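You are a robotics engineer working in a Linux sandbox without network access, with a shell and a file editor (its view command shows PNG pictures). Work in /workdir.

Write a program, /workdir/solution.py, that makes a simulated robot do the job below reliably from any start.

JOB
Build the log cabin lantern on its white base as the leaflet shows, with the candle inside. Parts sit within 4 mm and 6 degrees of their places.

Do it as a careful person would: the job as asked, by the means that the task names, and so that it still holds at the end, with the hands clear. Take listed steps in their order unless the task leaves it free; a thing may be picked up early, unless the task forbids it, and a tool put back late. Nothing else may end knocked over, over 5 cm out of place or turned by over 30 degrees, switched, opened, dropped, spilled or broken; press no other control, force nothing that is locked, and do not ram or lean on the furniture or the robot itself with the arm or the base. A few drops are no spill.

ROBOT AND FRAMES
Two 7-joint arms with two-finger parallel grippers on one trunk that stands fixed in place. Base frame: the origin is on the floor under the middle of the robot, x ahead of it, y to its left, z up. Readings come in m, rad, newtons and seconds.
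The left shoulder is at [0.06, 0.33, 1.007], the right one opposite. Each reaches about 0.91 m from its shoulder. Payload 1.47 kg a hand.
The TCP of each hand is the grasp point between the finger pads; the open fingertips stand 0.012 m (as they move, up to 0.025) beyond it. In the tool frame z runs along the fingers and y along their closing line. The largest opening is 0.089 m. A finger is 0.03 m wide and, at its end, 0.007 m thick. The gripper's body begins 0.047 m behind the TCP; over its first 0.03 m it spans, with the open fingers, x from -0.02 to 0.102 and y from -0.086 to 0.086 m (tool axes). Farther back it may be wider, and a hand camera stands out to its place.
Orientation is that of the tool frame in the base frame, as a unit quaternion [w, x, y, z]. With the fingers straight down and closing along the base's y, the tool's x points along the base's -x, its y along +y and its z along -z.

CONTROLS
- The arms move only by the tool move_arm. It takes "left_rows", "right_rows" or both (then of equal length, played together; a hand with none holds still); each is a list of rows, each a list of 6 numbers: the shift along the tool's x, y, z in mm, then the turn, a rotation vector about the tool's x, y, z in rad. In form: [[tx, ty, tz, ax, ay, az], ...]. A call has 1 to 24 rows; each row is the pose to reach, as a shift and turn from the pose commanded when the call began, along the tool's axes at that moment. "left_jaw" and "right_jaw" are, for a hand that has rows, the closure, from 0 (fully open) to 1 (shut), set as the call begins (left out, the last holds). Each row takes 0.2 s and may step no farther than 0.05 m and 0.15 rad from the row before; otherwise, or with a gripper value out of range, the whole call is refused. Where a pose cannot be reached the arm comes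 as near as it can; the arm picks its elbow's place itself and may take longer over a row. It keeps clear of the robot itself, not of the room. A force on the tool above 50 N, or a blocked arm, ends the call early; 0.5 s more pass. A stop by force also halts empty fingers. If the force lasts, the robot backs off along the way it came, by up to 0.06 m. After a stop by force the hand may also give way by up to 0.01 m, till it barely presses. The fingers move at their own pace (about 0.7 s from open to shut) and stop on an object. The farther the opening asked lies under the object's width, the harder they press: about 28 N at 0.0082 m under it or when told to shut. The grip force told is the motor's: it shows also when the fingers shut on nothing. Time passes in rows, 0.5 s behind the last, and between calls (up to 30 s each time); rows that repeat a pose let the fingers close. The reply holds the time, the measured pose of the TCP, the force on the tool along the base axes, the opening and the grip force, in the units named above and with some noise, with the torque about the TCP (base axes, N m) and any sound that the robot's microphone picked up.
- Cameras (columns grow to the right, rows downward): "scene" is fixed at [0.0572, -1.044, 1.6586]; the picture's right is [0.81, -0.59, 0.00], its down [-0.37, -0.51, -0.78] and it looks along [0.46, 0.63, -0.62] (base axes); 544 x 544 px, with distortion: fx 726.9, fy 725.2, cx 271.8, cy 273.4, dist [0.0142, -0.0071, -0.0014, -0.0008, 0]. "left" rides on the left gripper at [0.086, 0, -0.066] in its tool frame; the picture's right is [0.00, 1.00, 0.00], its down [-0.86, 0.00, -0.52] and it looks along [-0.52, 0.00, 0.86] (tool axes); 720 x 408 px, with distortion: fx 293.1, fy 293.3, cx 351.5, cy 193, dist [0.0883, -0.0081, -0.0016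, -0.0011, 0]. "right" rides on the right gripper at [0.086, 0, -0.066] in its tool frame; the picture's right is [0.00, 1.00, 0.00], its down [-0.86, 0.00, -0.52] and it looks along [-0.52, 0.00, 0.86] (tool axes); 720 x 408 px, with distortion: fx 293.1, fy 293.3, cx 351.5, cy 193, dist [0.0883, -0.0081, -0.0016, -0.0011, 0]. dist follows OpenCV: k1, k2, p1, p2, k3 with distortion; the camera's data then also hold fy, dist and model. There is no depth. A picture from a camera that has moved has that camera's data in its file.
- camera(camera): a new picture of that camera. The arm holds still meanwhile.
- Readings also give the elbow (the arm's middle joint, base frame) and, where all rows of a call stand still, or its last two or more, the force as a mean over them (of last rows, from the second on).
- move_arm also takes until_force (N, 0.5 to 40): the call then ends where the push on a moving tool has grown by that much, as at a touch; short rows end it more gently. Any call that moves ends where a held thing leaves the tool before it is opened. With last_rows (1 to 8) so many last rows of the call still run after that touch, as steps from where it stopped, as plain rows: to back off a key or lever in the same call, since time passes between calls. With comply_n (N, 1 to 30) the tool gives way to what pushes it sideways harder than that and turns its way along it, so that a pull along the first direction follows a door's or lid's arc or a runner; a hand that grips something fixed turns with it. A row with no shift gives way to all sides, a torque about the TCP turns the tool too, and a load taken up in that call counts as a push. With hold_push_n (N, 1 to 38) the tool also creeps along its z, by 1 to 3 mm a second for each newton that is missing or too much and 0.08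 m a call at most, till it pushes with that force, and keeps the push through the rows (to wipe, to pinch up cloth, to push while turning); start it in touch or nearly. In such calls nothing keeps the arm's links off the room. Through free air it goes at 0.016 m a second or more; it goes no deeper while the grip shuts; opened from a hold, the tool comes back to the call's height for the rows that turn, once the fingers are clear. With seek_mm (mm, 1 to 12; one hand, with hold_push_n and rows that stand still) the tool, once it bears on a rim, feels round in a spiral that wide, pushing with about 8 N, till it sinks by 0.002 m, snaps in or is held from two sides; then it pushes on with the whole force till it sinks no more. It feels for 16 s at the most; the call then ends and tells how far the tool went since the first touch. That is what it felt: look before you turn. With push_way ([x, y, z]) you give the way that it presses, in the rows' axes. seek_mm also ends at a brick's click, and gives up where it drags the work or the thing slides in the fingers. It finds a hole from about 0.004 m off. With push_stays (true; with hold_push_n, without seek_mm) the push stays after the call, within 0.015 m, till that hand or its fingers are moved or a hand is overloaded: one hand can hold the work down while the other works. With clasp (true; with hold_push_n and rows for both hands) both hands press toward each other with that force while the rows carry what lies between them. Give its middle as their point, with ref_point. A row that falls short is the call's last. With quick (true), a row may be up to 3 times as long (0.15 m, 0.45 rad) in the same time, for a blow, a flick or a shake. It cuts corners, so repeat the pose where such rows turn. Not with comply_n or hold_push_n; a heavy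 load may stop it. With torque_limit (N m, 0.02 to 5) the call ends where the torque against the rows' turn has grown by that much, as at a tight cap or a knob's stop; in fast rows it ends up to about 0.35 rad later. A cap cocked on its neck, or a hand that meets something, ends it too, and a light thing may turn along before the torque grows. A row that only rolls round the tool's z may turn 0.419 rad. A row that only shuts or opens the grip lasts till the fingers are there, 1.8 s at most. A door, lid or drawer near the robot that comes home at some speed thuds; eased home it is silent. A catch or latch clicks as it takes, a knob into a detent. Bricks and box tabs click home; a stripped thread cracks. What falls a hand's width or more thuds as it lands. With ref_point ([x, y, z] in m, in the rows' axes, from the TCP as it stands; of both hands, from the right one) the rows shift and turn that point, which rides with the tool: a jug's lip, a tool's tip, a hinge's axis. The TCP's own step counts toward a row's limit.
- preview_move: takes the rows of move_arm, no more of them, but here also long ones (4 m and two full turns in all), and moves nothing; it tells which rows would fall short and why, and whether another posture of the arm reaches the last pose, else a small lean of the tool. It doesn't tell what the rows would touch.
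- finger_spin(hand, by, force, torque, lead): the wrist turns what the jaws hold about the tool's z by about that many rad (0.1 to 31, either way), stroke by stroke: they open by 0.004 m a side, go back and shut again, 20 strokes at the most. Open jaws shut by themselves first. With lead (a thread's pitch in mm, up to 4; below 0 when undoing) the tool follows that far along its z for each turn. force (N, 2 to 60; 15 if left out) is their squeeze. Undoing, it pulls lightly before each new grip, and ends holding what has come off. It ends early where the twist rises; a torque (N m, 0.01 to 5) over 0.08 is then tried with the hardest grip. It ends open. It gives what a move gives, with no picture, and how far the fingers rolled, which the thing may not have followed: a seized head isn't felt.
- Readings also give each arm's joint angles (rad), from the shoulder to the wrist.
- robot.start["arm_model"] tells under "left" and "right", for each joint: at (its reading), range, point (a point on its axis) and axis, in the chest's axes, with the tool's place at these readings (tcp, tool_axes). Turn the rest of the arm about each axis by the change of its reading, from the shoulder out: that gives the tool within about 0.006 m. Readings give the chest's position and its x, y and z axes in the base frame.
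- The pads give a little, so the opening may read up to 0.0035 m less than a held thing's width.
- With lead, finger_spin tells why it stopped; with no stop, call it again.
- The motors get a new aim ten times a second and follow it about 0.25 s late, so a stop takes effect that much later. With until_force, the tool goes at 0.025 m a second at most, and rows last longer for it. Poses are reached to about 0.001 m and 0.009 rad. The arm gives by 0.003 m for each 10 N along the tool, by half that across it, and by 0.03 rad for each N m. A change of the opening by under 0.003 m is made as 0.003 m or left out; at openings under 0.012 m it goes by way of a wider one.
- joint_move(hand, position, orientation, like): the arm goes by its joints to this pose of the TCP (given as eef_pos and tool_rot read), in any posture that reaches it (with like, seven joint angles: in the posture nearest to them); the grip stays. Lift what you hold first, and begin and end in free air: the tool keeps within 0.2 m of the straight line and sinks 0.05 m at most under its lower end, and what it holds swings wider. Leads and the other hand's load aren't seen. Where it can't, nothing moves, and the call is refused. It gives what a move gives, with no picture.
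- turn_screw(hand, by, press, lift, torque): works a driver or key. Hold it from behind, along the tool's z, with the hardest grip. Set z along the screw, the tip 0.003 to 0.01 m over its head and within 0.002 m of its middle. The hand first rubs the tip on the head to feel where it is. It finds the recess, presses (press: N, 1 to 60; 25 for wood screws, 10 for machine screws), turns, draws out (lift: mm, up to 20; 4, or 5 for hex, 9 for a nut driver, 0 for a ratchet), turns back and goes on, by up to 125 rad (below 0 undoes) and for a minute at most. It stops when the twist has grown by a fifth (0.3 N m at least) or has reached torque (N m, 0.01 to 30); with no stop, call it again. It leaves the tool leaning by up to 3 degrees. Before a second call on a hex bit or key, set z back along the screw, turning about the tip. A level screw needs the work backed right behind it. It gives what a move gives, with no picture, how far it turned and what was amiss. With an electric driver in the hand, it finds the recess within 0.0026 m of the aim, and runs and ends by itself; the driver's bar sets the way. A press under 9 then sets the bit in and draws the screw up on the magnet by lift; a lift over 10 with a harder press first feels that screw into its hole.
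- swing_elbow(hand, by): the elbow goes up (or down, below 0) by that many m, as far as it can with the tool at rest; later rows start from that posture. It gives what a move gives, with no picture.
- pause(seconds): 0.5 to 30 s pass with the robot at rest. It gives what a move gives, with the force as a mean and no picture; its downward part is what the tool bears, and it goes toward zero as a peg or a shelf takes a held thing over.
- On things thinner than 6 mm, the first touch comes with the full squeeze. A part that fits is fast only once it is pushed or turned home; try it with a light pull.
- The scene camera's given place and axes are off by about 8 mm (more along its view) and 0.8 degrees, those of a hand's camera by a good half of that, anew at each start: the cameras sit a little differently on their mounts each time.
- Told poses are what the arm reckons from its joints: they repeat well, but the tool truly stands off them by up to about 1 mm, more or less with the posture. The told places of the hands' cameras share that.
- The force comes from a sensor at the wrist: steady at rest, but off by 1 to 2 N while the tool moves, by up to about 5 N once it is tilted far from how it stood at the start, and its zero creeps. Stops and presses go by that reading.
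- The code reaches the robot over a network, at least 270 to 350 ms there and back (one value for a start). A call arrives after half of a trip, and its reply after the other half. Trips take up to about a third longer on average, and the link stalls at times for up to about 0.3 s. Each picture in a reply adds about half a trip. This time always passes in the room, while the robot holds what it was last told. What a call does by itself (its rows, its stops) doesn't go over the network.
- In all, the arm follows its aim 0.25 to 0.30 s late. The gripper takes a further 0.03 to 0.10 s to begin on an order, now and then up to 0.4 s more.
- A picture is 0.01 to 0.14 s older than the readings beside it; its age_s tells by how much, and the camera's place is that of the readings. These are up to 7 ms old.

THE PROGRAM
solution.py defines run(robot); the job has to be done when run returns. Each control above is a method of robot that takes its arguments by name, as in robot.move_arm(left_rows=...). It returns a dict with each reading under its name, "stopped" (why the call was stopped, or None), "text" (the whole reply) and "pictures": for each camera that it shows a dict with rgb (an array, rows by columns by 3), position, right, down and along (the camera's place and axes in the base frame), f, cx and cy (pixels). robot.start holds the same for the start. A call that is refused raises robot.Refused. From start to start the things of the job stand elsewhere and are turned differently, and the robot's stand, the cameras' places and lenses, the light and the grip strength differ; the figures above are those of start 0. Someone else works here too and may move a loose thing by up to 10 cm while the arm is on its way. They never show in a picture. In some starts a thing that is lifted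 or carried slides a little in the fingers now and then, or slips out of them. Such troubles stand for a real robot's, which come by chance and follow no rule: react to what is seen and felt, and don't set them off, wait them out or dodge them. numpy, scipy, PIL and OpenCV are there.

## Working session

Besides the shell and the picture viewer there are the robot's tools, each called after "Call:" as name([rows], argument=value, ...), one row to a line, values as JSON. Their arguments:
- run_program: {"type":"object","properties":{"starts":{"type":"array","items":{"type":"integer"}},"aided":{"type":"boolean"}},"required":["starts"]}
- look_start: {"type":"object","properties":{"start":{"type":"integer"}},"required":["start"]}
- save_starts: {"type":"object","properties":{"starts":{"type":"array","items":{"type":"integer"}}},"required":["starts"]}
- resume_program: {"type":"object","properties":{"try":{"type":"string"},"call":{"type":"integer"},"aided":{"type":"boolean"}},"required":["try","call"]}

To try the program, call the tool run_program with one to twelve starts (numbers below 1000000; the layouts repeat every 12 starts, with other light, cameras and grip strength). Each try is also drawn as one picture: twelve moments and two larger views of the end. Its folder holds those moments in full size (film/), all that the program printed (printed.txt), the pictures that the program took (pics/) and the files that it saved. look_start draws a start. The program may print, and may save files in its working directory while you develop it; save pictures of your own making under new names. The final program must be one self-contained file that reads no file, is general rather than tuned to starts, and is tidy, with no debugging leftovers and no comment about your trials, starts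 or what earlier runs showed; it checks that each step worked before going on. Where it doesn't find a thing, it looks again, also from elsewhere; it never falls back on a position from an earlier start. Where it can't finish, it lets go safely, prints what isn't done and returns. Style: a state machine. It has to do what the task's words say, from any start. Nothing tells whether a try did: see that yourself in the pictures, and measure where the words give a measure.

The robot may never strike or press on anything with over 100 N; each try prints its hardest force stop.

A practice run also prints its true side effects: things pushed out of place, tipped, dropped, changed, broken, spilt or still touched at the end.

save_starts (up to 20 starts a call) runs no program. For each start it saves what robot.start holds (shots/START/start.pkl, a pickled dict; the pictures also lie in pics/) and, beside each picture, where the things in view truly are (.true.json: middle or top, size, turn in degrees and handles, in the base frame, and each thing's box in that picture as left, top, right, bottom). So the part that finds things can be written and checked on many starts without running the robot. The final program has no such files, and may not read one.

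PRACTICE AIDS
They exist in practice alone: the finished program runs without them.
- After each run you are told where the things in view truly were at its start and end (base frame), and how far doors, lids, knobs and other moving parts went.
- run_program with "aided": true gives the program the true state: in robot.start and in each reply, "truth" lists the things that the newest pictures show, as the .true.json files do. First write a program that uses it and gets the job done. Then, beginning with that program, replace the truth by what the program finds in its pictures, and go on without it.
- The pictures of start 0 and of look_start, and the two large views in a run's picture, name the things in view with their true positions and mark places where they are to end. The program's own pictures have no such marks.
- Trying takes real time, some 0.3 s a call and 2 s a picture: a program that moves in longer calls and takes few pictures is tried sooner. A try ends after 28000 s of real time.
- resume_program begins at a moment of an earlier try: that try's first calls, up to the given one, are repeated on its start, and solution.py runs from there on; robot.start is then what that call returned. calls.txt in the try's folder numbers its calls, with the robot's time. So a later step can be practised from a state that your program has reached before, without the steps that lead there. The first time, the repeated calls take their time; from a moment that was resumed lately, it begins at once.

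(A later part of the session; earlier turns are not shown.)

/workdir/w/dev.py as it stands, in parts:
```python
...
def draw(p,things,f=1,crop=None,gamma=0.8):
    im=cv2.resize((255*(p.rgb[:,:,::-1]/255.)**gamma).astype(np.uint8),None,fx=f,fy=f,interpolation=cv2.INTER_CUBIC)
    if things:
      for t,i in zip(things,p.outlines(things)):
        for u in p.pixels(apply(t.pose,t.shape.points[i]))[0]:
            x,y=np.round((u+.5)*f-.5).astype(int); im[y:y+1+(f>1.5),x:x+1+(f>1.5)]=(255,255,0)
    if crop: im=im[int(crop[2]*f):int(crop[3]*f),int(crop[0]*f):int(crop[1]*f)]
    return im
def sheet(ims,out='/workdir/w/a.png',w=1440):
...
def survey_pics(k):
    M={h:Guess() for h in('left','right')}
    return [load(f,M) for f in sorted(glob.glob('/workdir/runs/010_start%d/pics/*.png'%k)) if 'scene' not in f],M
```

```bash
cd /workdir && cat src/e_picture.py src/f_search.py
```

```text
# --------------------------------------------------------------------------------------
# Pictures, and fitting the parts' edges to them
# --------------------------------------------------------------------------------------

WORK_AREA = np.array([(500, -620), (1000, -620), (1000, 560), (500, 560)])


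def within(points, polygon, margin=0):
    """Which points lie, seen from above, that far inside an anticlockwise convex polygon."""
    outward = unit((np.roll(polygon, -1, 0) - polygon)[:, ::-1] * [1.0, -1.0])
    return np.all(points[..., :2] @ outward.T < np.sum(polygon * outward, 1) - margin, axis=-1)


@lru_cache(maxsize=None)
def pixel_rays(lens, height, width):
    """The rays of every second pixel, in the camera's frame, with z = 1."""
    fx, fy, cx, cy, *distortion = lens
    grid = np.mgrid[0:height:2, 0:width:2][::-1].reshape(2, -1).T.astype(float)
    flat = cv2.undistortPoints(grid[:, None], np.array([[fx, 0, cx], [0, fy, cy], [0, 0, 1]]),
                               np.array(distortion))[:, 0]
    return np.c_[flat, np.ones(len(flat))].reshape((height + 1) // 2, -1, 3)


class Picture:
    """A hand camera's picture. `robot` lists (pose, solids) of the robot's parts that may show in it."""

    def __init__(self, data, mount, robot):
        self.smooth = cv2.GaussianBlur(data["rgb"].astype(np.float32), (0, 0), 0.6)
        self.size = self.smooth.shape[:2]
        self.lens = (data["f"], data.get("fy", data["f"]), data["cx"], data["cy"], *data.get("dist", [0] * 5))
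        u, _, v = np.linalg.svd(np.c_[data["right"], data["down"], data["along"]])
        self.slack = Guess(carrier=Guess(pose(1000 * np.array(data["position"]), u @ v)))
        self.mount, self.robot = mount, robot
        self.odds = None

    @cached_property
    def grain(self):
        """Edge directions as double angles, near full length where the edge is clear."""
        across, down = (cv2.Sobel(self.smooth, -1, *order, scale=1 / 8) for order in ((1, 0), (0, 1)))
        tensor = cv2.GaussianBlur(np.dstack([(across * across).sum(2), (down * down).sum(2),
                                             (across * down).sum(2)]), (0, 0), 0.9)
        xx, yy, xy = tensor.transpose(2, 0, 1)
        return np.dstack([xx - yy, 2 * xy]) / (xx + yy + 60)[..., None]

    @property
    def pose(self):
        return self.slack.pose @ self.mount.local

    @property
    def rays(self):
        return pixel_rays(self.lens, *self.size)

    def project(self, points):
        """Pixels of points given in the camera's frame, and which of them are in view."""
        fx, fy, cx, cy, k1, k2, p1, p2, k3 = self.lens
        depth = np.maximum(points[..., 2], 1)
        x, y = points[..., 0] / depth, points[..., 1] / depth
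        r = np.minimum(x * x + y * y, 4)
        gain = 1 + r * (k1 + r * (k2 + r * k3))
        u = fx * (x * gain + 2 * p1 * x * y + p2 * (r + 2 * x * x)) + cx
        v = fy * (y * gain + 2 * p2 * x * y + p1 * (r + 2 * y * y)) + cy
        inside = (depth > 20) & (u > 3) & (u < self.size[1] - 4) & (v > 3) & (v < self.size[0] - 4)
        return np.stack([u, v], -1), inside

    def pixels(self, points):
        return self.project(apply(inverse(self.pose), points))

    def ground(self, height):
        """Where the rays of every second pixel meet the level plane at this height."""
        rays = self.rays @ self.pose[:3, :3].T
        return self.pose[:3, 3] + rays * (height - self.pose[2, 3]) / np.minimum(rays[..., 2:], -0.01)

    def read_colours(self, things, table):
        """Sets the odds (-1 to 1) of each colour at every second pixel, judged against the grey mat."""
        logs = np.log(cv2.GaussianBlur(self.smooth, (0, 0), 0.8)[::2, ::2] + 4)
        bare = (self.render(things)[1] == MAT) & (np.ptp(logs, axis=2) < 0.3) & (logs[..., 1] > 3.8)
        near = bare & within(self.ground(table), WORK_AREA)
        logs -= np.median(logs[near if near.sum() > 300 else bare | (bare.sum() < 300)], axis=0)
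        red, blue, light = logs[..., 0] - logs[..., 1], logs[..., 2] - logs[..., 1], logs.mean(2)
        grey = np.minimum(0.11 - np.abs(red), 0.12 - np.abs(blue))
        mat = (bare & (grey > 0) & (np.abs(light) < 0.35)).astype(np.float32)
        lighter = light - cv2.GaussianBlur(light * mat, (0, 0), 14) / (cv2.GaussianBlur(mat, (0, 0), 14) + 0.01)
        brown = red + blue - 0.12 * light
        margins = {MAT: [grey, (0.25 - np.abs(lighter)) / 2],
                   WHITE: [0.15 - np.abs(red), blue + 0.1, (light - 0.3) / 3],
                   PALE: [red - 0.16, -brown, 0.55 - red],
                   DARK: [red - 0.18, brown, 0.62 - red],
                   RED: [red - 0.55, brown],
                   GREEN: [-0.09 - red],
                   CREAM: [red + 0.06, 0.2 - red, -0.06 - blue, (light + 0.35) / 3],
                   GREY: [grey, np.maximum(lighter - 0.1, -0.03) / 3, (0.65 - light) / 3],
                   BLACK: [0 * red]}
        self.odds = np.array([np.clip(np.min(margins[colour], axis=0) / 0.05, -1, 1)
                              for colour in sorted(margins)], np.float32)

    def _solids(self, things):
        """Each solid that can hide something, with its pose in the camera's frame and a margin."""
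        into = inverse(self.pose)
        for place, solids, margin in ([(*part, 2.0) for part in self.robot]
                                      + [(t.pose, t.shape.solids, -0.08) for t in things]):
            for solid in solids:
                yield solid, into @ place, margin

    def hidden(self, points, things):
        points = apply(inverse(self.pose), points)
        lengths, ways = np.linalg.norm(points, axis=1), unit(points)
        result = np.zeros(len(points), bool)
        for solid, place, margin in self._solids(things):
            middle = apply(place, solid.middle)
            near = np.flatnonzero(~result & (middle @ middle - (ways @ middle) ** 2 < (solid.radius + 3) ** 2))
            if len(near):
                entry = solid.entry(inverse(place)[:3, 3], ways[near] @ place[:3, :3], margin)
                result[near] = entry < lengths[near] - 0.3
        return result

    def render(self, things):
        """Depth and colour of what is known, at every second pixel."""
        depth, colour = np.full(self.rays.shape[:2], np.inf), np.full(self.rays.shape[:2], MAT)
        for solid, place, margin in self._solids(things):
            corners = apply(place, solid.corners)
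            if corners[:, 2].max() < 10:
                continue
            outline = self.project(corners)[0] / 2
            low, high = (np.clip(v, 0, 9999).astype(int) for v in (outline.min(0) - 9, outline.max(0) + 10))
            window = np.s_[low[1]:high[1], low[0]:high[0]]
            rays = self.rays[window]
            if rays.size:
                entry = solid.entry(inverse(place)[:3, 3], rays.reshape(-1, 3) @ place[:3, :3],
                                    max(margin, 1.0)).reshape(rays.shape[:2])
                colour[window][entry < depth[window]] = solid.colour
                depth[window] = np.minimum(depth[window], entry)
        return depth, colour

    def outlines(self, things, others=()):
        """For each thing, the indices of its edge points that should show."""
        found = []
        for thing in things:
            shape = thing.shape
            way = apply(inverse(thing.pose), self.pose[:3, 3]) - shape.points
            left, right = np.sum(way * shape.left, 1), np.sum(way * shape.right, 1)
            index = np.flatnonzero((left * right < 0) | (shape.sharp & (left > 0) & (right > 0)))
            found.append(index[self.pixels(apply(thing.pose, shape.points[index]))[1]])
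        points = np.vstack([apply(t.pose, t.shape.points[i]) for t, i in zip(things, found)])
        hidden = self.hidden(points, [*things, *(t for t in others if t not in things)])
        return [i[~h] for i, h in zip(found, np.split(hidden, np.cumsum([len(i) for i in found])))]

    def match(self, thing, index, reach):
        """Looks across each edge point for the picture's edge.

        Gives the points, how their pixels move across the edge per mm, the offsets found and weights.
        """
        place = thing.pose
        points = apply(place, thing.shape.points[index])
        pixels = self.pixels(points)[0]
        slopes = np.stack([self.pixels(points + 0.1 * axis)[0] - pixels for axis in np.eye(3)], 2) / 0.1
        along = np.einsum("nij,nj->ni", slopes, thing.shape.tangents[index] @ place[:3, :3].T)
        length, along = np.linalg.norm(along, axis=1), unit(along)
        across = along[:, ::-1] * [1, -1]
        steps = np.arange(-reach - 1, reach + 1.01, 0.5)
        line = pixels[:, None] + steps[:, None] * across[:, None]
        profile = sum(cv2.remap(self.smooth, (line + k * along[:, None]).astype(np.float32), None,
                                cv2.INTER_CUBIC, borderMode=cv2.BORDER_REPLICATE) for k in (-1, 0, 1)) / 3
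        contrast, steps = np.linalg.norm(profile[:, 2:] - profile[:, :-2], axis=2), steps[2:-2]
        before, here, after = contrast[:, :-2], contrast[:, 1:-1], contrast[:, 2:]
        peaks = np.where((here >= before) & (here > after), np.sqrt(here), 0) * np.exp(-1.2 * (steps / reach) ** 2)
        best = np.arange(len(index)), peaks.argmax(1)
        bow = np.minimum(before[best] - 2 * here[best] + after[best], -1e-6)
        offsets = steps[best[1]] + 0.25 * np.clip((before[best] - after[best]) / bow, -1, 1)
        weights = np.clip((here[best] - 4) / 10, 0, 1) * (peaks[best] > 0) * np.minimum(1, length / 1.5)
        return points, np.einsum("ni,nij->nj", across, slopes), offsets, weights


def leverage(frame, points, slopes):
    """How pixels move with a twist of the frame that carries the points."""
    slopes = slopes @ frame[:3, :3]
    return np.c_[slopes, np.cross(apply(inverse(frame), points), slopes)]


def fit(pictures, things, free, reaches=(5, 3, 2, 1.5, 1.5), others=()):
    """Moves the guesses in `free`, each within about its spread, till the things' edges lie on
    the pictures' edges. Gives the doubt that is left of each one, as a spread."""
    columns = {guess: 6 * i + np.arange(6) for i, guess in enumerate(free)}
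    origins = {guess: inverse(guess.local) for guess in free}
    prior = np.concatenate(list(free.values())) ** -2.0
    for turn_number, reach in enumerate(reaches):
        if turn_number % 3 == 0:
            outlines = [picture.outlines(things, others) for picture in pictures]
        normal = np.diag(prior)
        pull = -prior * np.concatenate([to_twist(origins[guess] @ guess.local) for guess in free])
        for picture, indices in zip(pictures, outlines):
            for thing, index in zip(things, indices):
                frames = [(guess, frame, sign) for guess, frame, sign in (
                    (thing, thing.pose, 1), (thing.carrier, (thing.carrier or thing).pose, 1),
                    (picture.slack, picture.slack.pose, -1), (picture.mount, picture.pose, -1)) if guess in free]
                if len(index) < 5 or not frames:
                    continue
                points, slopes, offsets, weights = picture.match(thing, index, reach)
                weights = weights / (1 + (offsets / (0.3 * reach)) ** 2)
                rows = np.hstack([sign * leverage(frame, points, slopes) for _, frame, sign in frames])
                used = np.concatenate([columns[guess] for guess, _, _ in frames])
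                normal[np.ix_(used, used)] += rows.T @ (rows * weights[:, None])
                pull[used] += rows.T @ (weights * offsets)
        step = np.linalg.solve(normal, pull)
        for guess in free:
            guess.local = guess.local @ from_twist(step[columns[guess]])
    doubt = np.sqrt(np.diag(np.linalg.inv(normal)))
    return {guess: doubt[columns[guess]] for guess in free}


# --------------------------------------------------------------------------------------
# Finding parts in pictures
# --------------------------------------------------------------------------------------


def ground_votes(pictures, table, colour):
    """A grid over the table, and in how many pictures each cell has this colour."""
    cells = np.mgrid[200:1400:4, -1100:1100:4].transpose(1, 2, 0)
    votes = np.zeros(cells.shape[:2], int)
    for picture in pictures:
        pixels, inside = picture.pixels(np.dstack([cells, np.full(votes.shape, table)]))
        u, v = (pixels[inside] / 2).astype(int).T
        votes[inside] += picture.odds[colour, v, u] > 0.5
    return cells, votes


def largest_patch(cells, chosen, counted):
    """The convex outline of the connected patch of chosen cells that has most counted ones."""
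    labels, _ = ndimage.label(ndimage.binary_opening(chosen, iterations=2))
    sizes = np.bincount(labels[counted & (labels > 0)], minlength=1)
    if sizes.max() < 300:
        return None
    points = cells[labels == sizes.argmax()]
    return points[ConvexHull(points).vertices]


def find_mat(pictures, table):
    cells, votes = ground_votes(pictures, table, MAT)
    return largest_patch(cells, votes > 0, within(cells, WORK_AREA))


def find_leaflet(pictures, table, mat):
    """The leaflet, from the foot of the cream patch that hides the mat in every picture."""
    cells, cream = ground_votes(pictures, table, CREAM)
    hidden = (ground_votes(pictures, table, MAT)[1] < cream / 2) & within(cells, mat)
    outline = largest_patch(cells, ndimage.binary_closing(hidden, iterations=3), cream > 1)
    if outline is None:
        return None
    outline = cv2.approxPolyDP(outline[:, None].astype(np.int32), 10, True)[:, 0]
    sides = np.roll(outline, -1, 0) - outline
    foot = sides[:, 1].argmin()
    slant = np.degrees(np.arctan2(sides[foot, 0], -sides[foot, 1]))
    return Thing("leaflet", pose((*(outline[foot] + sides[foot] / 2), table)) @ turn(EZ, slant))


class Search:
    """Judges poses of a part against pictures, given the other things that are known."""

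    def __init__(self, pictures, known):
        self.pictures, self.known = pictures, list(known)
        self.drawn = [picture.render(known) for picture in pictures]
        self.chance = np.random.default_rng(len(known))

    def add(self, thing):
        self.known.append(thing)
        for picture, (depth, colour) in zip(self.pictures, self.drawn):
            new_depth, new_colour = picture.render([thing])
            colour[new_depth < depth] = new_colour[new_depth < depth]
            np.minimum(depth, new_depth, out=depth)

    def colour_score(self, shape, poses, count=160):
        """How well each pose's skin matches unexplained colour, and how many views' worth of it shows."""
        skin, facing, colours = shape.skin[:count], shape.facing[:count], shape.colours[:count]
        total, seen = np.zeros((2, len(poses)))
        for picture, (depth, colour) in zip(self.pictures, self.drawn):
            into = (inverse(picture.pose) @ poses).astype(np.float32)
            middles = into[:, :3, :3] @ shape.middle + into[:, :3, 3]
            near = np.flatnonzero(np.all(np.abs(middles[:, :2]) < middles[:, 2:] * [1.2, 0.7] + shape.radius, 1))
            turns = into[near, :3, :3].transpose(0, 2, 1)
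            points = skin.astype(np.float32) @ turns + into[near, None, :3, 3]
            area = np.maximum(-np.sum(facing.astype(np.float32) @ turns * unit(points), 2), 0)
            pixels, inside = picture.project(points)
            u, v = np.where(inside[..., None], pixels / 2 + 0.5, 0).astype(int).transpose(2, 0, 1)
            gap, odds = depth[v, u] - points[..., 2], picture.odds[colours, v, u]
            odds = np.where(colour[v, u] == colours, np.where(gap < 6, -0.5, np.minimum(odds, 0.4)), odds)
            share = area * inside * (gap > -4) / (area.sum(1, keepdims=True) + 1e-6)
            total[near] += np.sum(share * odds, 1)
            seen[near] += share.sum(1)
        return total / (seen + 0.15), seen

    def _scatter(self, kind, table, count, lying):
        """Random poses that put a point of the part on a pixel of its colour."""
        shape, chance, rays = shape_of(kind), self.chance, []
        for picture, (depth, colour) in zip(self.pictures, self.drawn):
            spots = (picture.odds[shape.colour] > 0.6) & (colour != BLACK)
            spots &= (colour == MAT) | ((colour != shape.colour) & (lying == "piled"))
            ways = picture.rays[ndimage.binary_erosion(spots)] @ picture.pose[:3, :3].T
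            rays.append(np.c_[np.tile(picture.pose[:3, 3], (len(ways), 1)), ways][ways[:, 2] < -0.2])
        rays = np.vstack(rays)
        if not len(rays):
            return np.zeros((0, 4, 4))
        eyes, ways = np.split(chance.choice(rays, count), 2, axis=1)
        poses = from_twists(chance.uniform(0, 2 * np.pi, (count, 1)) * np.r_[0, 0, 0, EZ])
        if lying == "piled":
            poses = poses @ from_twists(chance.normal(size=(count, 6)) * spread(0, (15, 15, 0)))
        if lying != "upright":
            poses = poses @ chance.choice(rests_of(kind), count)
        poses[:, 2, 3] += table + (lying == "piled") * 150 * chance.random(count) ** 2
        anchors = chance.choice(shape.skin[shape.colours == shape.colour], count)
        anchors = np.einsum("nij,nj->ni", poses[:, :3, :3], anchors) + poses[:, :3, 3]
        poses[:, :3, 3] += eyes + ways * (anchors[:, 2:] - eyes[:, 2:]) / ways[:, 2:] - anchors
        return poses

    def propose(self, kind, table, allowed, lying, count=4):
        """The best few distinct poses by colour, among those whose middles `allowed` accepts."""
        shape = shape_of(kind)
        poses = self._scatter(kind, table, 20000, lying)
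        poses = poses[allowed(poses[:, :3, :3] @ shape.middle + poses[:, :3, 3])]
        poses = poses[:{"upright": 700, "fallen": 1500, "piled": 6000}[lying]]
        if not len(poses):
            return []
        scores = self.colour_score(shape, poses, 80)[0]
        freedom = np.array([1, 1, 1, 2, 2, 1] if lying == "piled" else [1, 1, 0, 0, 0, 1])
        freedom = freedom / np.r_[1, 1, 1, [shape.radius] * 3] * np.sqrt(shape.radius / 80)
        for size, keep in ((14, 24), (10, 18), (7, 12), (5, 8), (3, 5), (2, 3), (1.2, 2)):
            keep = (keep + count) * (3 if lying == "piled" else 1)
            poses = self._distinct(shape, poses, scores, keep)
            moves = from_twists((self.chance.normal(size=(len(poses), 16, 6)) * size * freedom
                                 * (np.arange(16) > 0)[:, None]).reshape(-1, 6))
            poses = np.repeat(poses, 16, axis=0)
            middles = poses[:, :3, :3] @ shape.middle + poses[:, :3, 3]
            moves[:, :3, 3] += middles - np.einsum("nij,nj->ni", moves[:, :3, :3], middles)
            poses = moves @ poses
            scores = self.colour_score(shape, poses)[0] - ~allowed(middles)
        return list(self._distinct(shape, poses[scores > 0.05], scores[scores > 0.05], count))

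    @staticmethod
    def _distinct(shape, poses, scores, count):
        poses = poses[np.argsort(-scores)]
        marks = np.c_[poses[:, :3, :3] @ shape.middle + poses[:, :3, 3], 25 * poses[:, 2, :3] * [1, 0, 1]]
        chosen, left = [], np.arange(len(poses))
        while len(left) and len(chosen) < count:
            chosen.append(left[0])
            left = left[np.linalg.norm(marks[left] - marks[left[0]], axis=1) > 6 + shape.radius / 4]
        return poses[chosen]

    def align(self, thing, sizes, pivot=None):
        """Moves a thing, by up to about twice these sizes of twist about a pivot, onto edges and colour."""
        shape, views = thing.shape, []
        pivot = pose(shape.middle) if pivot is None else pivot
        for picture in self.pictures:
            index = picture.outlines([thing], self.known)[0]
            lengthwise = np.abs(shape.tangents[index, 0]) > 0.999
            index = np.r_[index[lengthwise][:50], index[~lengthwise][:70]]
            if len(index) > 10:
                ends = apply(thing.pose, shape.points[index] + 0.5 * np.array([[[0]], [[1]]]) * shape.tangents[index])
                x, y = unit(np.diff(picture.pixels(ends)[0], axis=0)[0]).T
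                views.append((picture, shape.points[index], np.c_[y * y - x * x, -2 * x * y]))
        if not views:
            return
        twists = np.zeros((1, 6))
        for scale, children, keep in ((1, 500, 12), (0.4, 30, 8), (0.2, 30, 4), (0.1, 30, 2), (0.04, 40, 1)):
            steps = self.chance.normal(size=(len(twists), children, 6)) * (np.arange(children) > 0)[:, None]
            twists = (twists[:, None] + steps * scale * sizes).reshape(-1, 6)
            poses = thing.pose @ pivot @ from_twists(twists) @ inverse(pivot)
            edges = 0
            for picture, points, directions in views:
                into = inverse(picture.pose) @ poses
                pixels = picture.project(points @ into[:, :3, :3].transpose(0, 2, 1) + into[:, None, :3, 3])[0]
                edges += np.sum(cv2.remap(picture.grain, pixels.astype(np.float32), None, cv2.INTER_LINEAR)
                                * directions, axis=(1, 2))
            scores = edges / sum(len(view[1]) for view in views) + 0.7 * self.colour_score(shape, poses)[0]
            scores -= 0.006 * np.sum((twists / np.maximum(sizes, 1e-6)) ** 2, 1)
            best = np.argsort(-scores)[:keep]
            twists = twists[best]
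        thing.put(poses[best[0]])

    def settle(self, thing, lying):
        """Sharpens a rough pose and gives its support."""
        if lying == "piled":
            self.align(thing, spread(3, (10, 3, 3)))
        elif lying == "upright":
            self.align(thing, spread((4, 2, 0), (0, 0, 2)))
        else:
            self.align(thing, spread(1.5, (6, 1.5, 1.5)))
        sizes = spread((2, 2, 0.2), (0.1, 0.1, 2)) if lying == "upright" else spread(1.5, (8, 2, 2))
        fit(self.pictures, [thing], {thing: sizes}, (3, 2, 1.5), self.known)
        return self.support(thing)

    def collect(self, kinds, table, allowed, lying, bar):
        """Finds as many as it can of the listed kinds, best supported first, and adds them to the known."""
        pool = [Thing(kind, place) for kind in dict.fromkeys(kinds)
                for place in self.propose(kind, table, allowed, lying, kinds.count(kind) + 2)]
        supports = {thing: self.settle(thing, lying) for thing in pool}
        wanted, found = list(kinds), []
        for thing in sorted(pool, key=lambda t: -supports[t].worth):
            if thing.kind in wanted and supports[thing].clears(bar) and self.support(thing).clears(bar):
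                wanted.remove(thing.kind)
                found.append(thing)
                self.add(thing)
        return found

    def support(self, thing):
        """The share of its edges that the pictures bear out, its colour score, and how much of it shows."""
        hits, counts = np.zeros(2), np.zeros(2)
        for picture in self.pictures:
            index = picture.outlines([thing], self.known)[0]
            if len(index) > 5:
                _, _, offsets, weights = picture.match(thing, index, 2)
                lengthwise = (np.abs(thing.shape.tangents[index, 0]) > 0.999).astype(int)
                hits += np.bincount(lengthwise, np.minimum(2 * weights, 1) * (np.abs(offsets) < 0.9), 2)
                counts += np.bincount(lengthwise, minlength=2)
        share = np.min((hits + 10 * hits.sum() / (counts.sum() + 10)) / (counts + 10))
        colour, seen = self.colour_score(thing.shape, thing.pose[None], 600)
        return Support(share, colour[0], seen[0])


@dataclass
class Support:
    edges: float
    colour: float
    seen: float

    @property
    def worth(self):
        return self.edges + 0.5 * self.colour

    def clears(self, bar):
        return self.edges >= bar and self.colour > 0.15 and self.seen > 0.3
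```

```bash
cd /workdir && cat w/dev.py w/t10.py w/t8.py solution.py
```

```text
import json,glob,os,pickle,time,re,sys
for f in sorted(glob.glob('/workdir/src/*.py')): exec(compile(open(f).read(),f,'exec'))
np.set_printoptions(precision=2,suppress=True,linewidth=170)
def load(f,mounts,opening=88.8):
    f=f.replace('.png','')
    d=json.load(open(f+'.json')); d['rgb']=cv2.imread(f+'.png')[:,:,::-1].copy()
    p=Picture(d,mounts['left' if 'left' in f else 'right'],[]); p.name=f; p.rgb=d['rgb']
    p.robot=[(p.slack.pose@inverse(CAMERA),hand_solids(round(opening))[:6])]
    return p
def draw(p,things,f=1,crop=None,gamma=0.8):
    im=cv2.resize((255*(p.rgb[:,:,::-1]/255.)**gamma).astype(np.uint8),None,fx=f,fy=f,interpolation=cv2.INTER_CUBIC)
    if things:
      for t,i in zip(things,p.outlines(things)):
        for u in p.pixels(apply(t.pose,t.shape.points[i]))[0]:
            x,y=np.round((u+.5)*f-.5).astype(int); im[y:y+1+(f>1.5),x:x+1+(f>1.5)]=(255,255,0)
    if crop: im=im[int(crop[2]*f):int(crop[3]*f),int(crop[0]*f):int(crop[1]*f)]
    return im
def sheet(ims,out='/workdir/w/a.png',w=1440):
    rows=[[]]
    for im in ims:
        if rows[-1] and sum(r.shape[1] for r in rows[-1])+im.shape[1]>w: rows.append([])
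        rows[-1].append(im)
    R=[]
    for row in rows:
        o=np.zeros((max(r.shape[0] for r in row),w,3),np.uint8); x=0
        for r in row: o[:r.shape[0],x:x+r.shape[1]]=r[:,:w]; x+=r.shape[1]
        R.append(o)
    cv2.imwrite(out,np.vstack(R))
NAMES={'cabin base':'base','battery candle':'candle','long dark log':'dark log','long pale log':'pale log','short log':'short log','gable':'gable','ridge beam':'ridge','roof board':'board'}
def P(x,y,yaw,z=740): return pose((x,y,z))@turn(EZ,yaw)
def truth(k):
    out=[]
    for f in sorted(glob.glob('/workdir/shots/%d/pics/*.true.json'%(k%12))):
        for t in json.load(open(f))['things']:
            if t['name'] not in NAMES: continue
            c=1000*np.array(t['centre'])
            if not any(np.hypot(*(o.pose[:2,3]-c[:2]))<3 for o in out): out.append(Thing(NAMES[t['name']],P(c[0],c[1],t['yaw'])))
    return out
def survey_pics(k):
    M={h:Guess() for h in('left','right')}
    return [load(f,M) for f in sorted(glob.glob('/workdir/runs/010_start%d/pics/*.png'%k)) if 'scene' not in f],M
exec(open('/workdir/w/dev.py').read())
S=pickle.load(open('w/sur.pkl','rb')); ims=[]; out={}
for k in map(int,sys.argv[1:]):
    t0=time.process_time()
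    V,M=survey_pics(k); m,sl,bs=S[k]
    for v in V: v.read_colours([],740)
    mat=find_mat(V,740); T=truth(k); ok=lambda x:within(x,mat)
    se=Search(V,[]); 
    c=[Thing('base',p) for p in se.propose('base',740,ok,'upright',2)]
    base=c[0]; s0=se.colour_score(base.shape,np.array([t.pose for t in c]))[0]
    free={m:spread(4,.5) for m in M.values()}; free[base]=spread((8,8,.3),(.05,.05,3))
    fit(V,[base],free,(16,14,12,10,8,6))
    free.update({v.slack:spread(.5,.06) for v in V}); fit(V,[base],free,(5,4,3,2,1.5))
    leaf=find_leaflet(V,740,mat); l0=leaf.pose
    fit(V,[leaf],{leaf:spread((10,20,.1),(.1,.1,3))},(16,12,8,5,4,3))
    se=Search(V,[base,leaf])
    print(k,s0,'cal',*[np.abs(to_twist(inverse(m[h])@M[h].local)*[1,1,1,57,57,57]).max().round(1) for h in M],'leaf',l0[:2,3].round(),round(heading(l0)),leaf.pose[:2,3].round(),round(heading(leaf.pose)),'t%.1f'%(time.process_time()-t0),end=' ')
    kinds=['board','board','gable','gable','ridge','dark log','dark log']+['pale log']*4+['short log']*4+['tree','tree','candle','chimney']
    for bar in(.6,.55,.5,.45):
        for t in se.collect(kinds,740,ok,'upright',bar): kinds.remove(t.kind)
        print('left',len(kinds),end=' ')
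        B=[t for t in se.known if t is not leaf]
        free.update({b:spread((2,2,.1),(.05,.05,2)) for b in B})
        if bar==.6 or not kinds: fit(V,B,free,(4,3,2,1.5))
        if not kinds: break
    e=[min([np.linalg.norm(o.pose[:3,3]-t.pose[:3,3]) for t in B if o.kind==t.kind]+[999]) for o in T]
    su=[Search(V,[o for o in se.known if o is not t]).support(t) for t in B if t.kind=='chimney']
    print(kinds,'maxerr %.1f t%.1f'%(max(e),time.process_time()-t0),*['%.2f %.2f %.1f'%(s.edges,s.colour,s.seen) for s in su])
    ims+=[draw(V[i],se.known)[:204] for i in(3,)]
    out[k]=({h:M[h].local for h in M},[v.slack.local for v in V],[(b.kind,b.pose) for b in se.known],mat)
sheet(ims); pickle.dump(out,open('w/sur_%s.pkl'%sys.argv[1],'wb'))
exec(open('/workdir/w/dev.py').read())
out={}
for k in range(12,24):
    t0=time.time(); V,M=survey_pics(k); B=truth(k)
    free={m:spread(4,.5) for m in M.values()}
    fit(V,B,free,(14,12,10,8,6,5))
    free.update({v.slack:spread(.5,.06) for v in V}); free.update({b:spread((2,2,.05),(.02,.02,2)) for b in B})
    d=fit(V,B,free,(5,4,3,2,1.5,1.5))
    T=truth(k); e=np.array([to_twist(inverse(a.pose)@b.pose) for a,b in zip(T,B)])
    res=np.concatenate([(lambda m:np.abs(m[2][m[3]>.3]))(v.match(b,i,2)) for v in V for b,i in zip(B,v.outlines(B)) if len(i)>5])
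    print(k,len(B),'t%.1f'%(time.time()-t0),*[to_twist(m.local)*[1,1,1,57,57,57] for m in M.values()],'maxerr',np.abs(e[:,:2]).max().round(1),'res',np.median(res).round(2),'doubt',d[M['left']]*[1,1,1,57,57,57])
    out[k]=({h:M[h].local for h in M},[v.slack.local for v in V],[(b.kind,b.pose) for b in B])
pickle.dump(out,open('w/sur.pkl','wb'))
import itertools
from dataclasses import dataclass
from functools import cached_property, lru_cache

import cv2
import numpy as np
from scipy import ndimage
from scipy.spatial import ConvexHull
from scipy.spatial.transform import Rotation

# --------------------------------------------------------------------------------------
# Poses (4 x 4 matrices; all lengths in this program are in mm)
# --------------------------------------------------------------------------------------

EX, EY, EZ = np.eye(3)


def unit(v):
    return v / np.maximum(np.linalg.norm(v, axis=-1, keepdims=True), 1e-12)


def pose(position=(0, 0, 0), rotation=None):
    result = np.eye(4)
    result[:3, 3] = position
    if rotation is not None:
        result[:3, :3] = rotation
    return result


def turn(axis, degrees):
    return pose(rotation=cv2.Rodrigues(np.radians(degrees) * np.asarray(axis, float))[0])


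def inverse(t):
    return pose(-t[:3, :3].T @ t[:3, 3], t[:3, :3].T)


def apply(t, points):
    return points @ t[:3, :3].T + t[:3, 3]


def to_twist(t):
    """A pose as its shift (mm) and its rotation vector (rad)."""
    return np.r_[t[:3, 3], Rotation.from_matrix(t[:3, :3]).as_rotvec()]


def from_twist(twist):
    return pose(twist[:3], cv2.Rodrigues(np.array(twist[3:], float))[0])


def between(a, b, share):
    return a @ from_twist(share * to_twist(inverse(a) @ b))


def apart(a, b):
    """Distance (mm) and angle (degrees) between two poses."""
    cosine = (np.sum(a[:3, :3] * b[:3, :3]) - 1) / 2
    return np.linalg.norm(a[:3, 3] - b[:3, 3]), np.degrees(np.arccos(np.clip(cosine, -1, 1)))


def shifted(t, by):
    return pose(by) @ t


def heading(t):
    return np.degrees(np.arctan2(t[1, 0], t[0, 0]))


# --------------------------------------------------------------------------------------
# Shapes: unions of convex solids, with the edges that a camera can see on them
# --------------------------------------------------------------------------------------


class Solid:
    """The convex hull of some points, in one colour."""

    def __init__(self, points, colour):
        points = np.asarray(points, float)
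        hull = ConvexHull(points)
        _, first, face = np.unique(np.round(hull.equations, 4) + 0.0, axis=0,
                                   return_index=True, return_inverse=True)
        face = face.ravel()
        self.colour = colour
        self.corners = points[hull.vertices]
        self.normals, self.offsets = hull.equations[first, :3], hull.equations[first, 3]
        self.middle = (self.corners.min(0) + self.corners.max(0)) / 2
        self.radius = np.linalg.norm(self.corners - self.middle, axis=1).max()
        self.edges = [(*points[np.delete(hull.simplices[i], k)], *self.normals[face[[i, j]]])
                      for i, beside in enumerate(hull.neighbors) for k, j in enumerate(beside)
                      if j > i and face[i] != face[j]]

    def distance(self, points):
        """Signed distance of points from the solid (a little short beside its edges)."""
        return (points @ self.normals.T + self.offsets).max(-1)

    def entry(self, eye, rays, skin=0.0):
        """Where each ray from the eye enters the solid, in ray lengths (inf where it misses)."""
        rate = rays @ self.normals.T
        rate[np.abs(rate) < 1e-9] = 1e-9
        cut = -(self.normals @ eye + self.offsets - skin) / rate
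        near = np.where(rate < 0, cut, -np.inf).max(1)
        far = np.where(rate > 0, cut, np.inf).min(1)
        return np.where((near < far) & (far > 0), near, np.inf)


class Shape:
    """Solids, and marks (closed lines on a face, each with that face's normal)."""

    SPACING = 2.0
    SHARP = np.cos(np.radians(35))

    def __init__(self, solids, marks=()):
        self.solids = solids
        self.corners = np.vstack([s.corners for s in solids])
        self.middle = (self.corners.min(0) + self.corners.max(0)) / 2
        self.radius = np.linalg.norm(self.corners - self.middle, axis=1).max()
        rows = [self._true_edges(solid) for solid in solids]
        for line, normal in marks:
            samples = self._sample([(a, b, normal, normal) for a, b in zip(line, np.roll(line, 1, 0))])
            rows.append(np.c_[samples, np.ones(len(samples)), np.full(len(samples), -1)])
        rows = np.vstack(rows)
        self.points, self.tangents, self.left, self.right = np.split(rows[:, :12], 4, axis=1)
        self.sharp, self.colour = rows[:, 12] > 0, rows[:, 13].astype(int)

    def _sample(self, edges):
        rows = []
        for a, b, left, right in edges:
            count = max(1, round(np.linalg.norm(b - a) / self.SPACING))
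            points = a + np.outer((np.arange(count) + 0.5) / count, b - a)
            rows.append(np.c_[points, np.tile(np.r_[unit(b - a), left, right], (count, 1))])
        return np.vstack(rows)

    def _true_edges(self, solid):
        """The solid's edges, less those that a neighbour buries or continues flush."""
        rows = self._sample(solid.edges)
        points, left, right = rows[:, :3], rows[:, 6:9], rows[:, 9:12]
        sharp = np.sum(left * right, 1) < self.SHARP
        others = [s for s in self.solids if s is not solid]
        kin = [s for s in others if s.colour == solid.colour]

        def filled(way, among):
            probes = points + 0.25 * unit(way)
            return np.any([s.distance(probes) < 0 for s in among] + [np.zeros(len(points), bool)], axis=0)

        outside = filled(left + right, others)
        flush = (filled(left - 0.4 * right, kin) | filled(right - 0.4 * left, kin)) & ~outside
        buried = filled(left - right, others) & filled(right - left, others) & outside
        keep = np.where(sharp, ~flush & ~buried, ~outside)
        return np.c_[rows, sharp, np.full(len(rows), solid.colour)][keep]

    def distance(self, points):
        return np.min([s.distance(points) for s in self.solids], axis=0)


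def box(x, y, z):
    return np.array(list(itertools.product(x, y, z)), float)


def rounded_box(x, y, z, radius):
    angles = np.radians([0, 30, 60, 90])
    ball = radius * np.array([(np.cos(a) * np.cos(b), np.sin(a) * np.cos(b), np.sin(b))
                              for a in angles for b in angles[:3]] + [(0, 0, 1)])
    signs = box(*[(-1, 1)] * 3)
    return np.vstack([corner + sign * (ball - radius) for corner, sign in zip(box(x, y, z), signs)])


def circle(radius, z, at=(0, 0), sides=32):
    a = np.arange(sides) * 2 * np.pi / sides
    return np.c_[at[0] + radius * np.cos(a), at[1] + radius * np.sin(a), np.full(sides, z)]


def turned(profile, at=(0, 0), sides=32):
    """Points of a round body from its (radius, z) profile."""
    return np.vstack([circle(radius, z, at, sides) for radius, z in profile])
BLACK=9


# --------------------------------------------------------------------------------------
# The robot's body: the hand's solids and the postures of an arm
# --------------------------------------------------------------------------------------

WIDEST = 88.8
CAMERA = pose((86, 0, -66)) @ turn(EY, -31.08) @ turn(EZ, 90)


def fingertip(opening):
    """How far the fingertips stand beyond the TCP; the fingers swing on links."""
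    return np.sqrt(64.7 ** 2 - (opening / 2 - 5.5) ** 2) - 39.7


@lru_cache(maxsize=None)
def hand_solids(opening):
    """The hand in the tool frame; the fingers' six solids come first."""
    tip, y = fingertip(opening), opening / 2
    link = [(y + 2, tip - 38), (y + 17, tip - 43), (y + 36, tip - 57),
            (y + 52 - opening / 10, tip - 62 - opening / 5), (50, -90), (min(y + 2, 20), -52)]
    finger = [box((-15, 15), (y, y + 7), (tip - 40, tip)),
              box((-9, 9), (y + 7, y + 12.5), (tip - 42, tip - 9)),
              np.array([(x, y, z) for x in (-14, 14) for y, z in link])]
    body = np.vstack([box((-x, x), (-y, y), [z]) for x, y, z in
                      ((22, 42, -47), (28, 53, -60), (35, 53, -120), (39, 44, -160))])
    camera = apply(CAMERA, box((-15, 15), (-15, 15), (-31, 0)))
    bracket = np.vstack([box((28, 40), (-8, 8), (-135, -112)), box((80, 90), (-8, 8), (-95, -84))])
    return [Solid(points, BLACK) for points in
            [part * [1, side, 1] for part in finger for side in (-1, 1)]
            + [body, camera, bracket, box((-57, -28), (-18, 18), (-127, -78)),
               turned([(53, -160), (48, -297)], sides=10)]]


def about_axis(axis, angles):
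    return Rotation.from_rotvec(np.outer(angles, axis)).as_matrix()


class Chain:
    """An arm whose joints, at zero readings, alternate between the chest's z and y axes."""

    def __init__(self, model, chest, side):
        self.range, self.side = np.array(model["range"]), side
        self.points, self.axes, carry = [], [], chest
        for point, axis, reading in zip(1000 * np.array(model["point"]), model["axis"], model["at"]):
            self.points.append(apply(carry, point))
            self.axes.append(carry[:3, :3] @ unit(np.array(axis)))
            carry = carry @ pose(point) @ turn(axis, -np.degrees(reading)) @ pose(-point)
        self.tool = carry @ pose(1000 * np.array(model["tcp"]), np.array(model["tool_axes"]).T)
        self.signs = np.sign(np.sum(self.axes, axis=1))
        self.shoulder = self.points[1]
        self.upper, self.fore = self.points[3] - self.shoulder, self.points[5] - self.points[3]
        self.wrist = apply(inverse(self.tool), self.points[5])
        self.length = np.linalg.norm(self.upper) + np.linalg.norm(self.fore)

    def place(self, joints):
        """The tool's pose, the elbow and the wrist at these joint angles."""
        carry, points = np.eye(4), []
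        for point, axis, angle in zip(self.points, self.axes, joints):
            points.append(apply(carry, point))
            carry = carry @ pose(point) @ turn(axis, np.degrees(angle)) @ pose(-point)
        return carry @ self.tool, points[3], points[5]

    def spare(self, tools):
        """About how much farther the arm could stretch than these tool poses need."""
        way = tools[..., :3, 3] + self.wrist[2] * tools[..., :3, 2] - self.shoulder
        along = np.sum(way * tools[..., :3, 2], -1)
        across = np.sqrt(np.maximum(np.sum(way * way, -1) - along ** 2, 0))
        return self.length - np.hypot(along, across - np.hypot(*self.wrist[:2]))

    def postures(self, tool):
        """Joint angles that reach the pose, with each one's elbow swing and spare length."""
        last = np.tile(np.radians(np.arange(-168, 168.1, 1.5)), 2)
        branch = np.repeat([-1, 1], len(last) // 2)
        hand = tool[:3, :3] @ self.tool[:3, :3].T @ about_axis(EZ, -last)
        way = tool[:3, 3] + hand @ (self.points[5] - self.tool[:3, 3]) - self.shoulder
        span, line = np.linalg.norm(way, axis=1), unit(way)
        a, b = np.linalg.norm(self.upper), np.linalg.norm(self.fore)
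        bend = np.arccos(np.clip((span ** 2 - a * a - b * b) / (2 * a * b), -1, 1))
        elbow = bend + np.arctan2(*self.upper[::2]) - np.arctan2(*self.fore[::2])
        slant = np.arctan2(*self.upper[::2]) + np.arctan2(b * np.sin(bend), a + b * np.cos(bend))
        hinge = hand[:, :, 1]
        share = np.sum(hinge * line, 1)
        across = hinge - share[:, None] * line
        cosine = -share / np.tan(elbow - slant) / np.maximum(np.linalg.norm(across, axis=1), 1e-9)
        sine = branch * np.sqrt(np.maximum(1 - cosine ** 2, 0))
        inward = cosine[:, None] * unit(across) + sine[:, None] * np.cross(line, unit(across))
        upper = np.stack([inward, np.cross(line, inward), line], 2) @ about_axis(EY, -slant)
        wrist = (upper @ about_axis(EY, elbow)).transpose(0, 2, 1) @ hand
        joints = self.signs * np.c_[
            np.arctan2(upper[:, 1, 2], upper[:, 0, 2]), np.arccos(np.clip(upper[:, 2, 2], -1, 1)),
            np.arctan2(upper[:, 2, 1], -upper[:, 2, 0]), elbow, np.arctan2(-wrist[:, 0, 1], wrist[:, 1, 1]),
            np.arctan2(-wrist[:, 2, 0], wrist[:, 2, 2]), last]
        outward = self.side * unit(np.cross(EZ, line))
        swing = np.degrees(np.arctan2(-np.sum(inward * outward, 1), -inward[:, 2] / np.hypot(*line.T[:2])))
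        real = (np.abs(cosine) <= 1) & (span < self.length - 3)
        real &= np.all((joints > self.range[:, 0] + 0.1) & (joints < self.range[:, 1] - 0.1), axis=1)
        return joints[real], swing[real], (self.length - span)[real]

    def posture(self, tool):
        """The easiest posture for the pose and its strain; (None, inf) where there is none."""
        joints, swing, spare = self.postures(tool)
        if not len(joints):
            return None, np.inf
        margin = np.minimum(joints - self.range[:, 0], self.range[:, 1] - joints)
        strain = ((swing - 30) / 50) ** 2 + stretch(spare) + (np.maximum(0.6 - margin, 0) ** 2).sum(1) * 8
        strain += 15 * np.maximum(0.5 - joints[:, 5], 0) ** 2 + 4 * np.maximum(0.4 - joints[:, 1], 0) ** 2
        strain += np.maximum(np.abs(joints[:, 4]) - 1.8, 0) ** 2
        return joints[strain.argmin()], strain.min()


def stretch(spare):
    """The strain of an arm that has so little length to spare."""
    return (np.maximum(30 - spare, 0) / 14) ** 2
import time
np.set_printoptions(precision=3,suppress=True,linewidth=170)
def camera_at(eye,target,yaw):
    along=unit(np.subtract(target,eye)); ahead=turn(EZ,yaw)[:3,0]
    right=unit(np.cross(along,ahead)); return pose(eye,np.c_[right,np.cross(along,right),along])@inverse(CAMERA)
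def tool(r,h): return pose(1000*np.array(r[h+'_eef_pos']),Rotation.from_quat(np.roll(r[h+'_tool_rot'],-1)).as_matrix())
def run(robot):
    s=robot.start
    chest=pose(1000*np.array(s['chest position']),np.array(s['chest axes']).T)
    for h,g in(('left',1),('right',-1)):
        C=Chain(s['arm_model'][h],chest,g); r=s; o=0 if g>0 else -70
        views=[camera_at((700,g*430+o,1020),(720,g*300+o,740),-g*70),camera_at((660,g*390+o,1060),(750,g*380+o,740),0),camera_at((640,g*130+o,1020),(730,g*80+o,740),-g*20)]
        for T in views+[pose((450,g*450,980))@turn(EX,180)][:g>0]:
            q,c=C.posture(T); t0=r['t']; q0=np.array(r[h+'_joint angles'])
            try: r=robot.joint_move(hand=h,position=(T[:3,3]/1000).tolist(),orientation=np.roll(Rotation.from_matrix(T[:3,:3]).as_quat(),1).tolist(),like=q.tolist())
            except robot.Refused as e: print('REFUSED',e); continue
            print(h,'dq',np.abs(q-q0).max().round(2),'dt',round(r['t']-t0,1),'err',np.round(apart(T,tool(r,h)),2),'qerr',np.abs(q-r[h+'_joint angles']).max().round(3),r['stopped'])
            if T[0,3]!=450: robot.camera(camera=h)
```

View /workdir/start0/pics/000_scene.png

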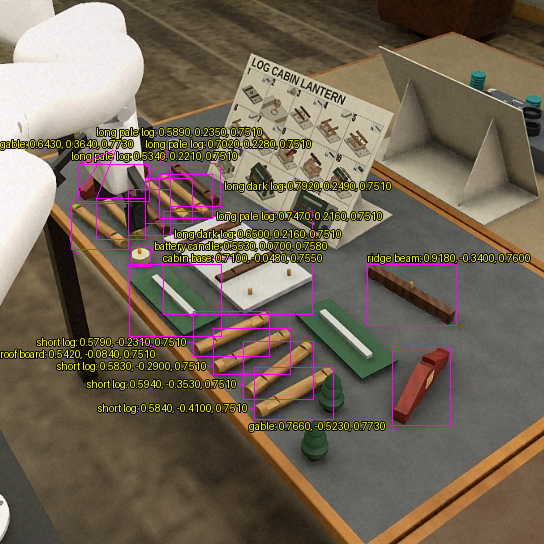

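```bash
cd /workdir && cat w/mont.py; ls runs/010_start12/pics runs; python3 - <<'E'
exec(open('/workdir/w/dev.py').read())
V,M=survey_pics(18)
sheet([draw(v,[]) for v in V])
E
```

```text
import sys,glob,cv2,numpy as np,os
d=sys.argv[1]; out=sys.argv[2]; a=int(sys.argv[3]); b=int(sys.argv[4]); cols=int(sys.argv[5]) if len(sys.argv)>5 else 2
fs=[f for f in sorted(glob.glob(d+'/pics/*.png')) if 'scene' not in f and a<=int(os.path.basename(f).split('_')[0])<=b]
ims=[]
for f in fs:
    im=cv2.imread(f)[::-1,::-1].copy(); cv2.putText(im,os.path.basename(f),(300,20),0,0.6,(0,255,255),2); ims.append(im)
while len(ims)%cols: ims.append(np.zeros_like(ims[0]))
m=np.vstack([np.hstack(ims[i:i+cols]) for i in range(0,len(ims),cols)])
if m.shape[1]>1800: m=cv2.resize(m,None,fx=1800/m.shape[1],fy=1800/m.shape[1],interpolation=cv2.INTER_AREA)
cv2.imwrite(out,m)
runs:
002_start0
003_start7
004_start7
005_start7
006_start7
007_start7
008_start7
009_start7
010_start12
010_start13
010_start14
010_start15
010_start16
010_start17
010_start18
010_start19
010_start20
010_start21
010_start22
010_start23

runs/010_start12/pics:
000_left.json
000_left.png
000_right.json
000_right.png
000_scene.json
000_scene.png
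002_left.json
002_left.png
005_left.json
005_left.png
007_left.json
007_left.png
011_right.json
011_right.png
014_right.json
014_right.png
016_right.json
016_right.png
```

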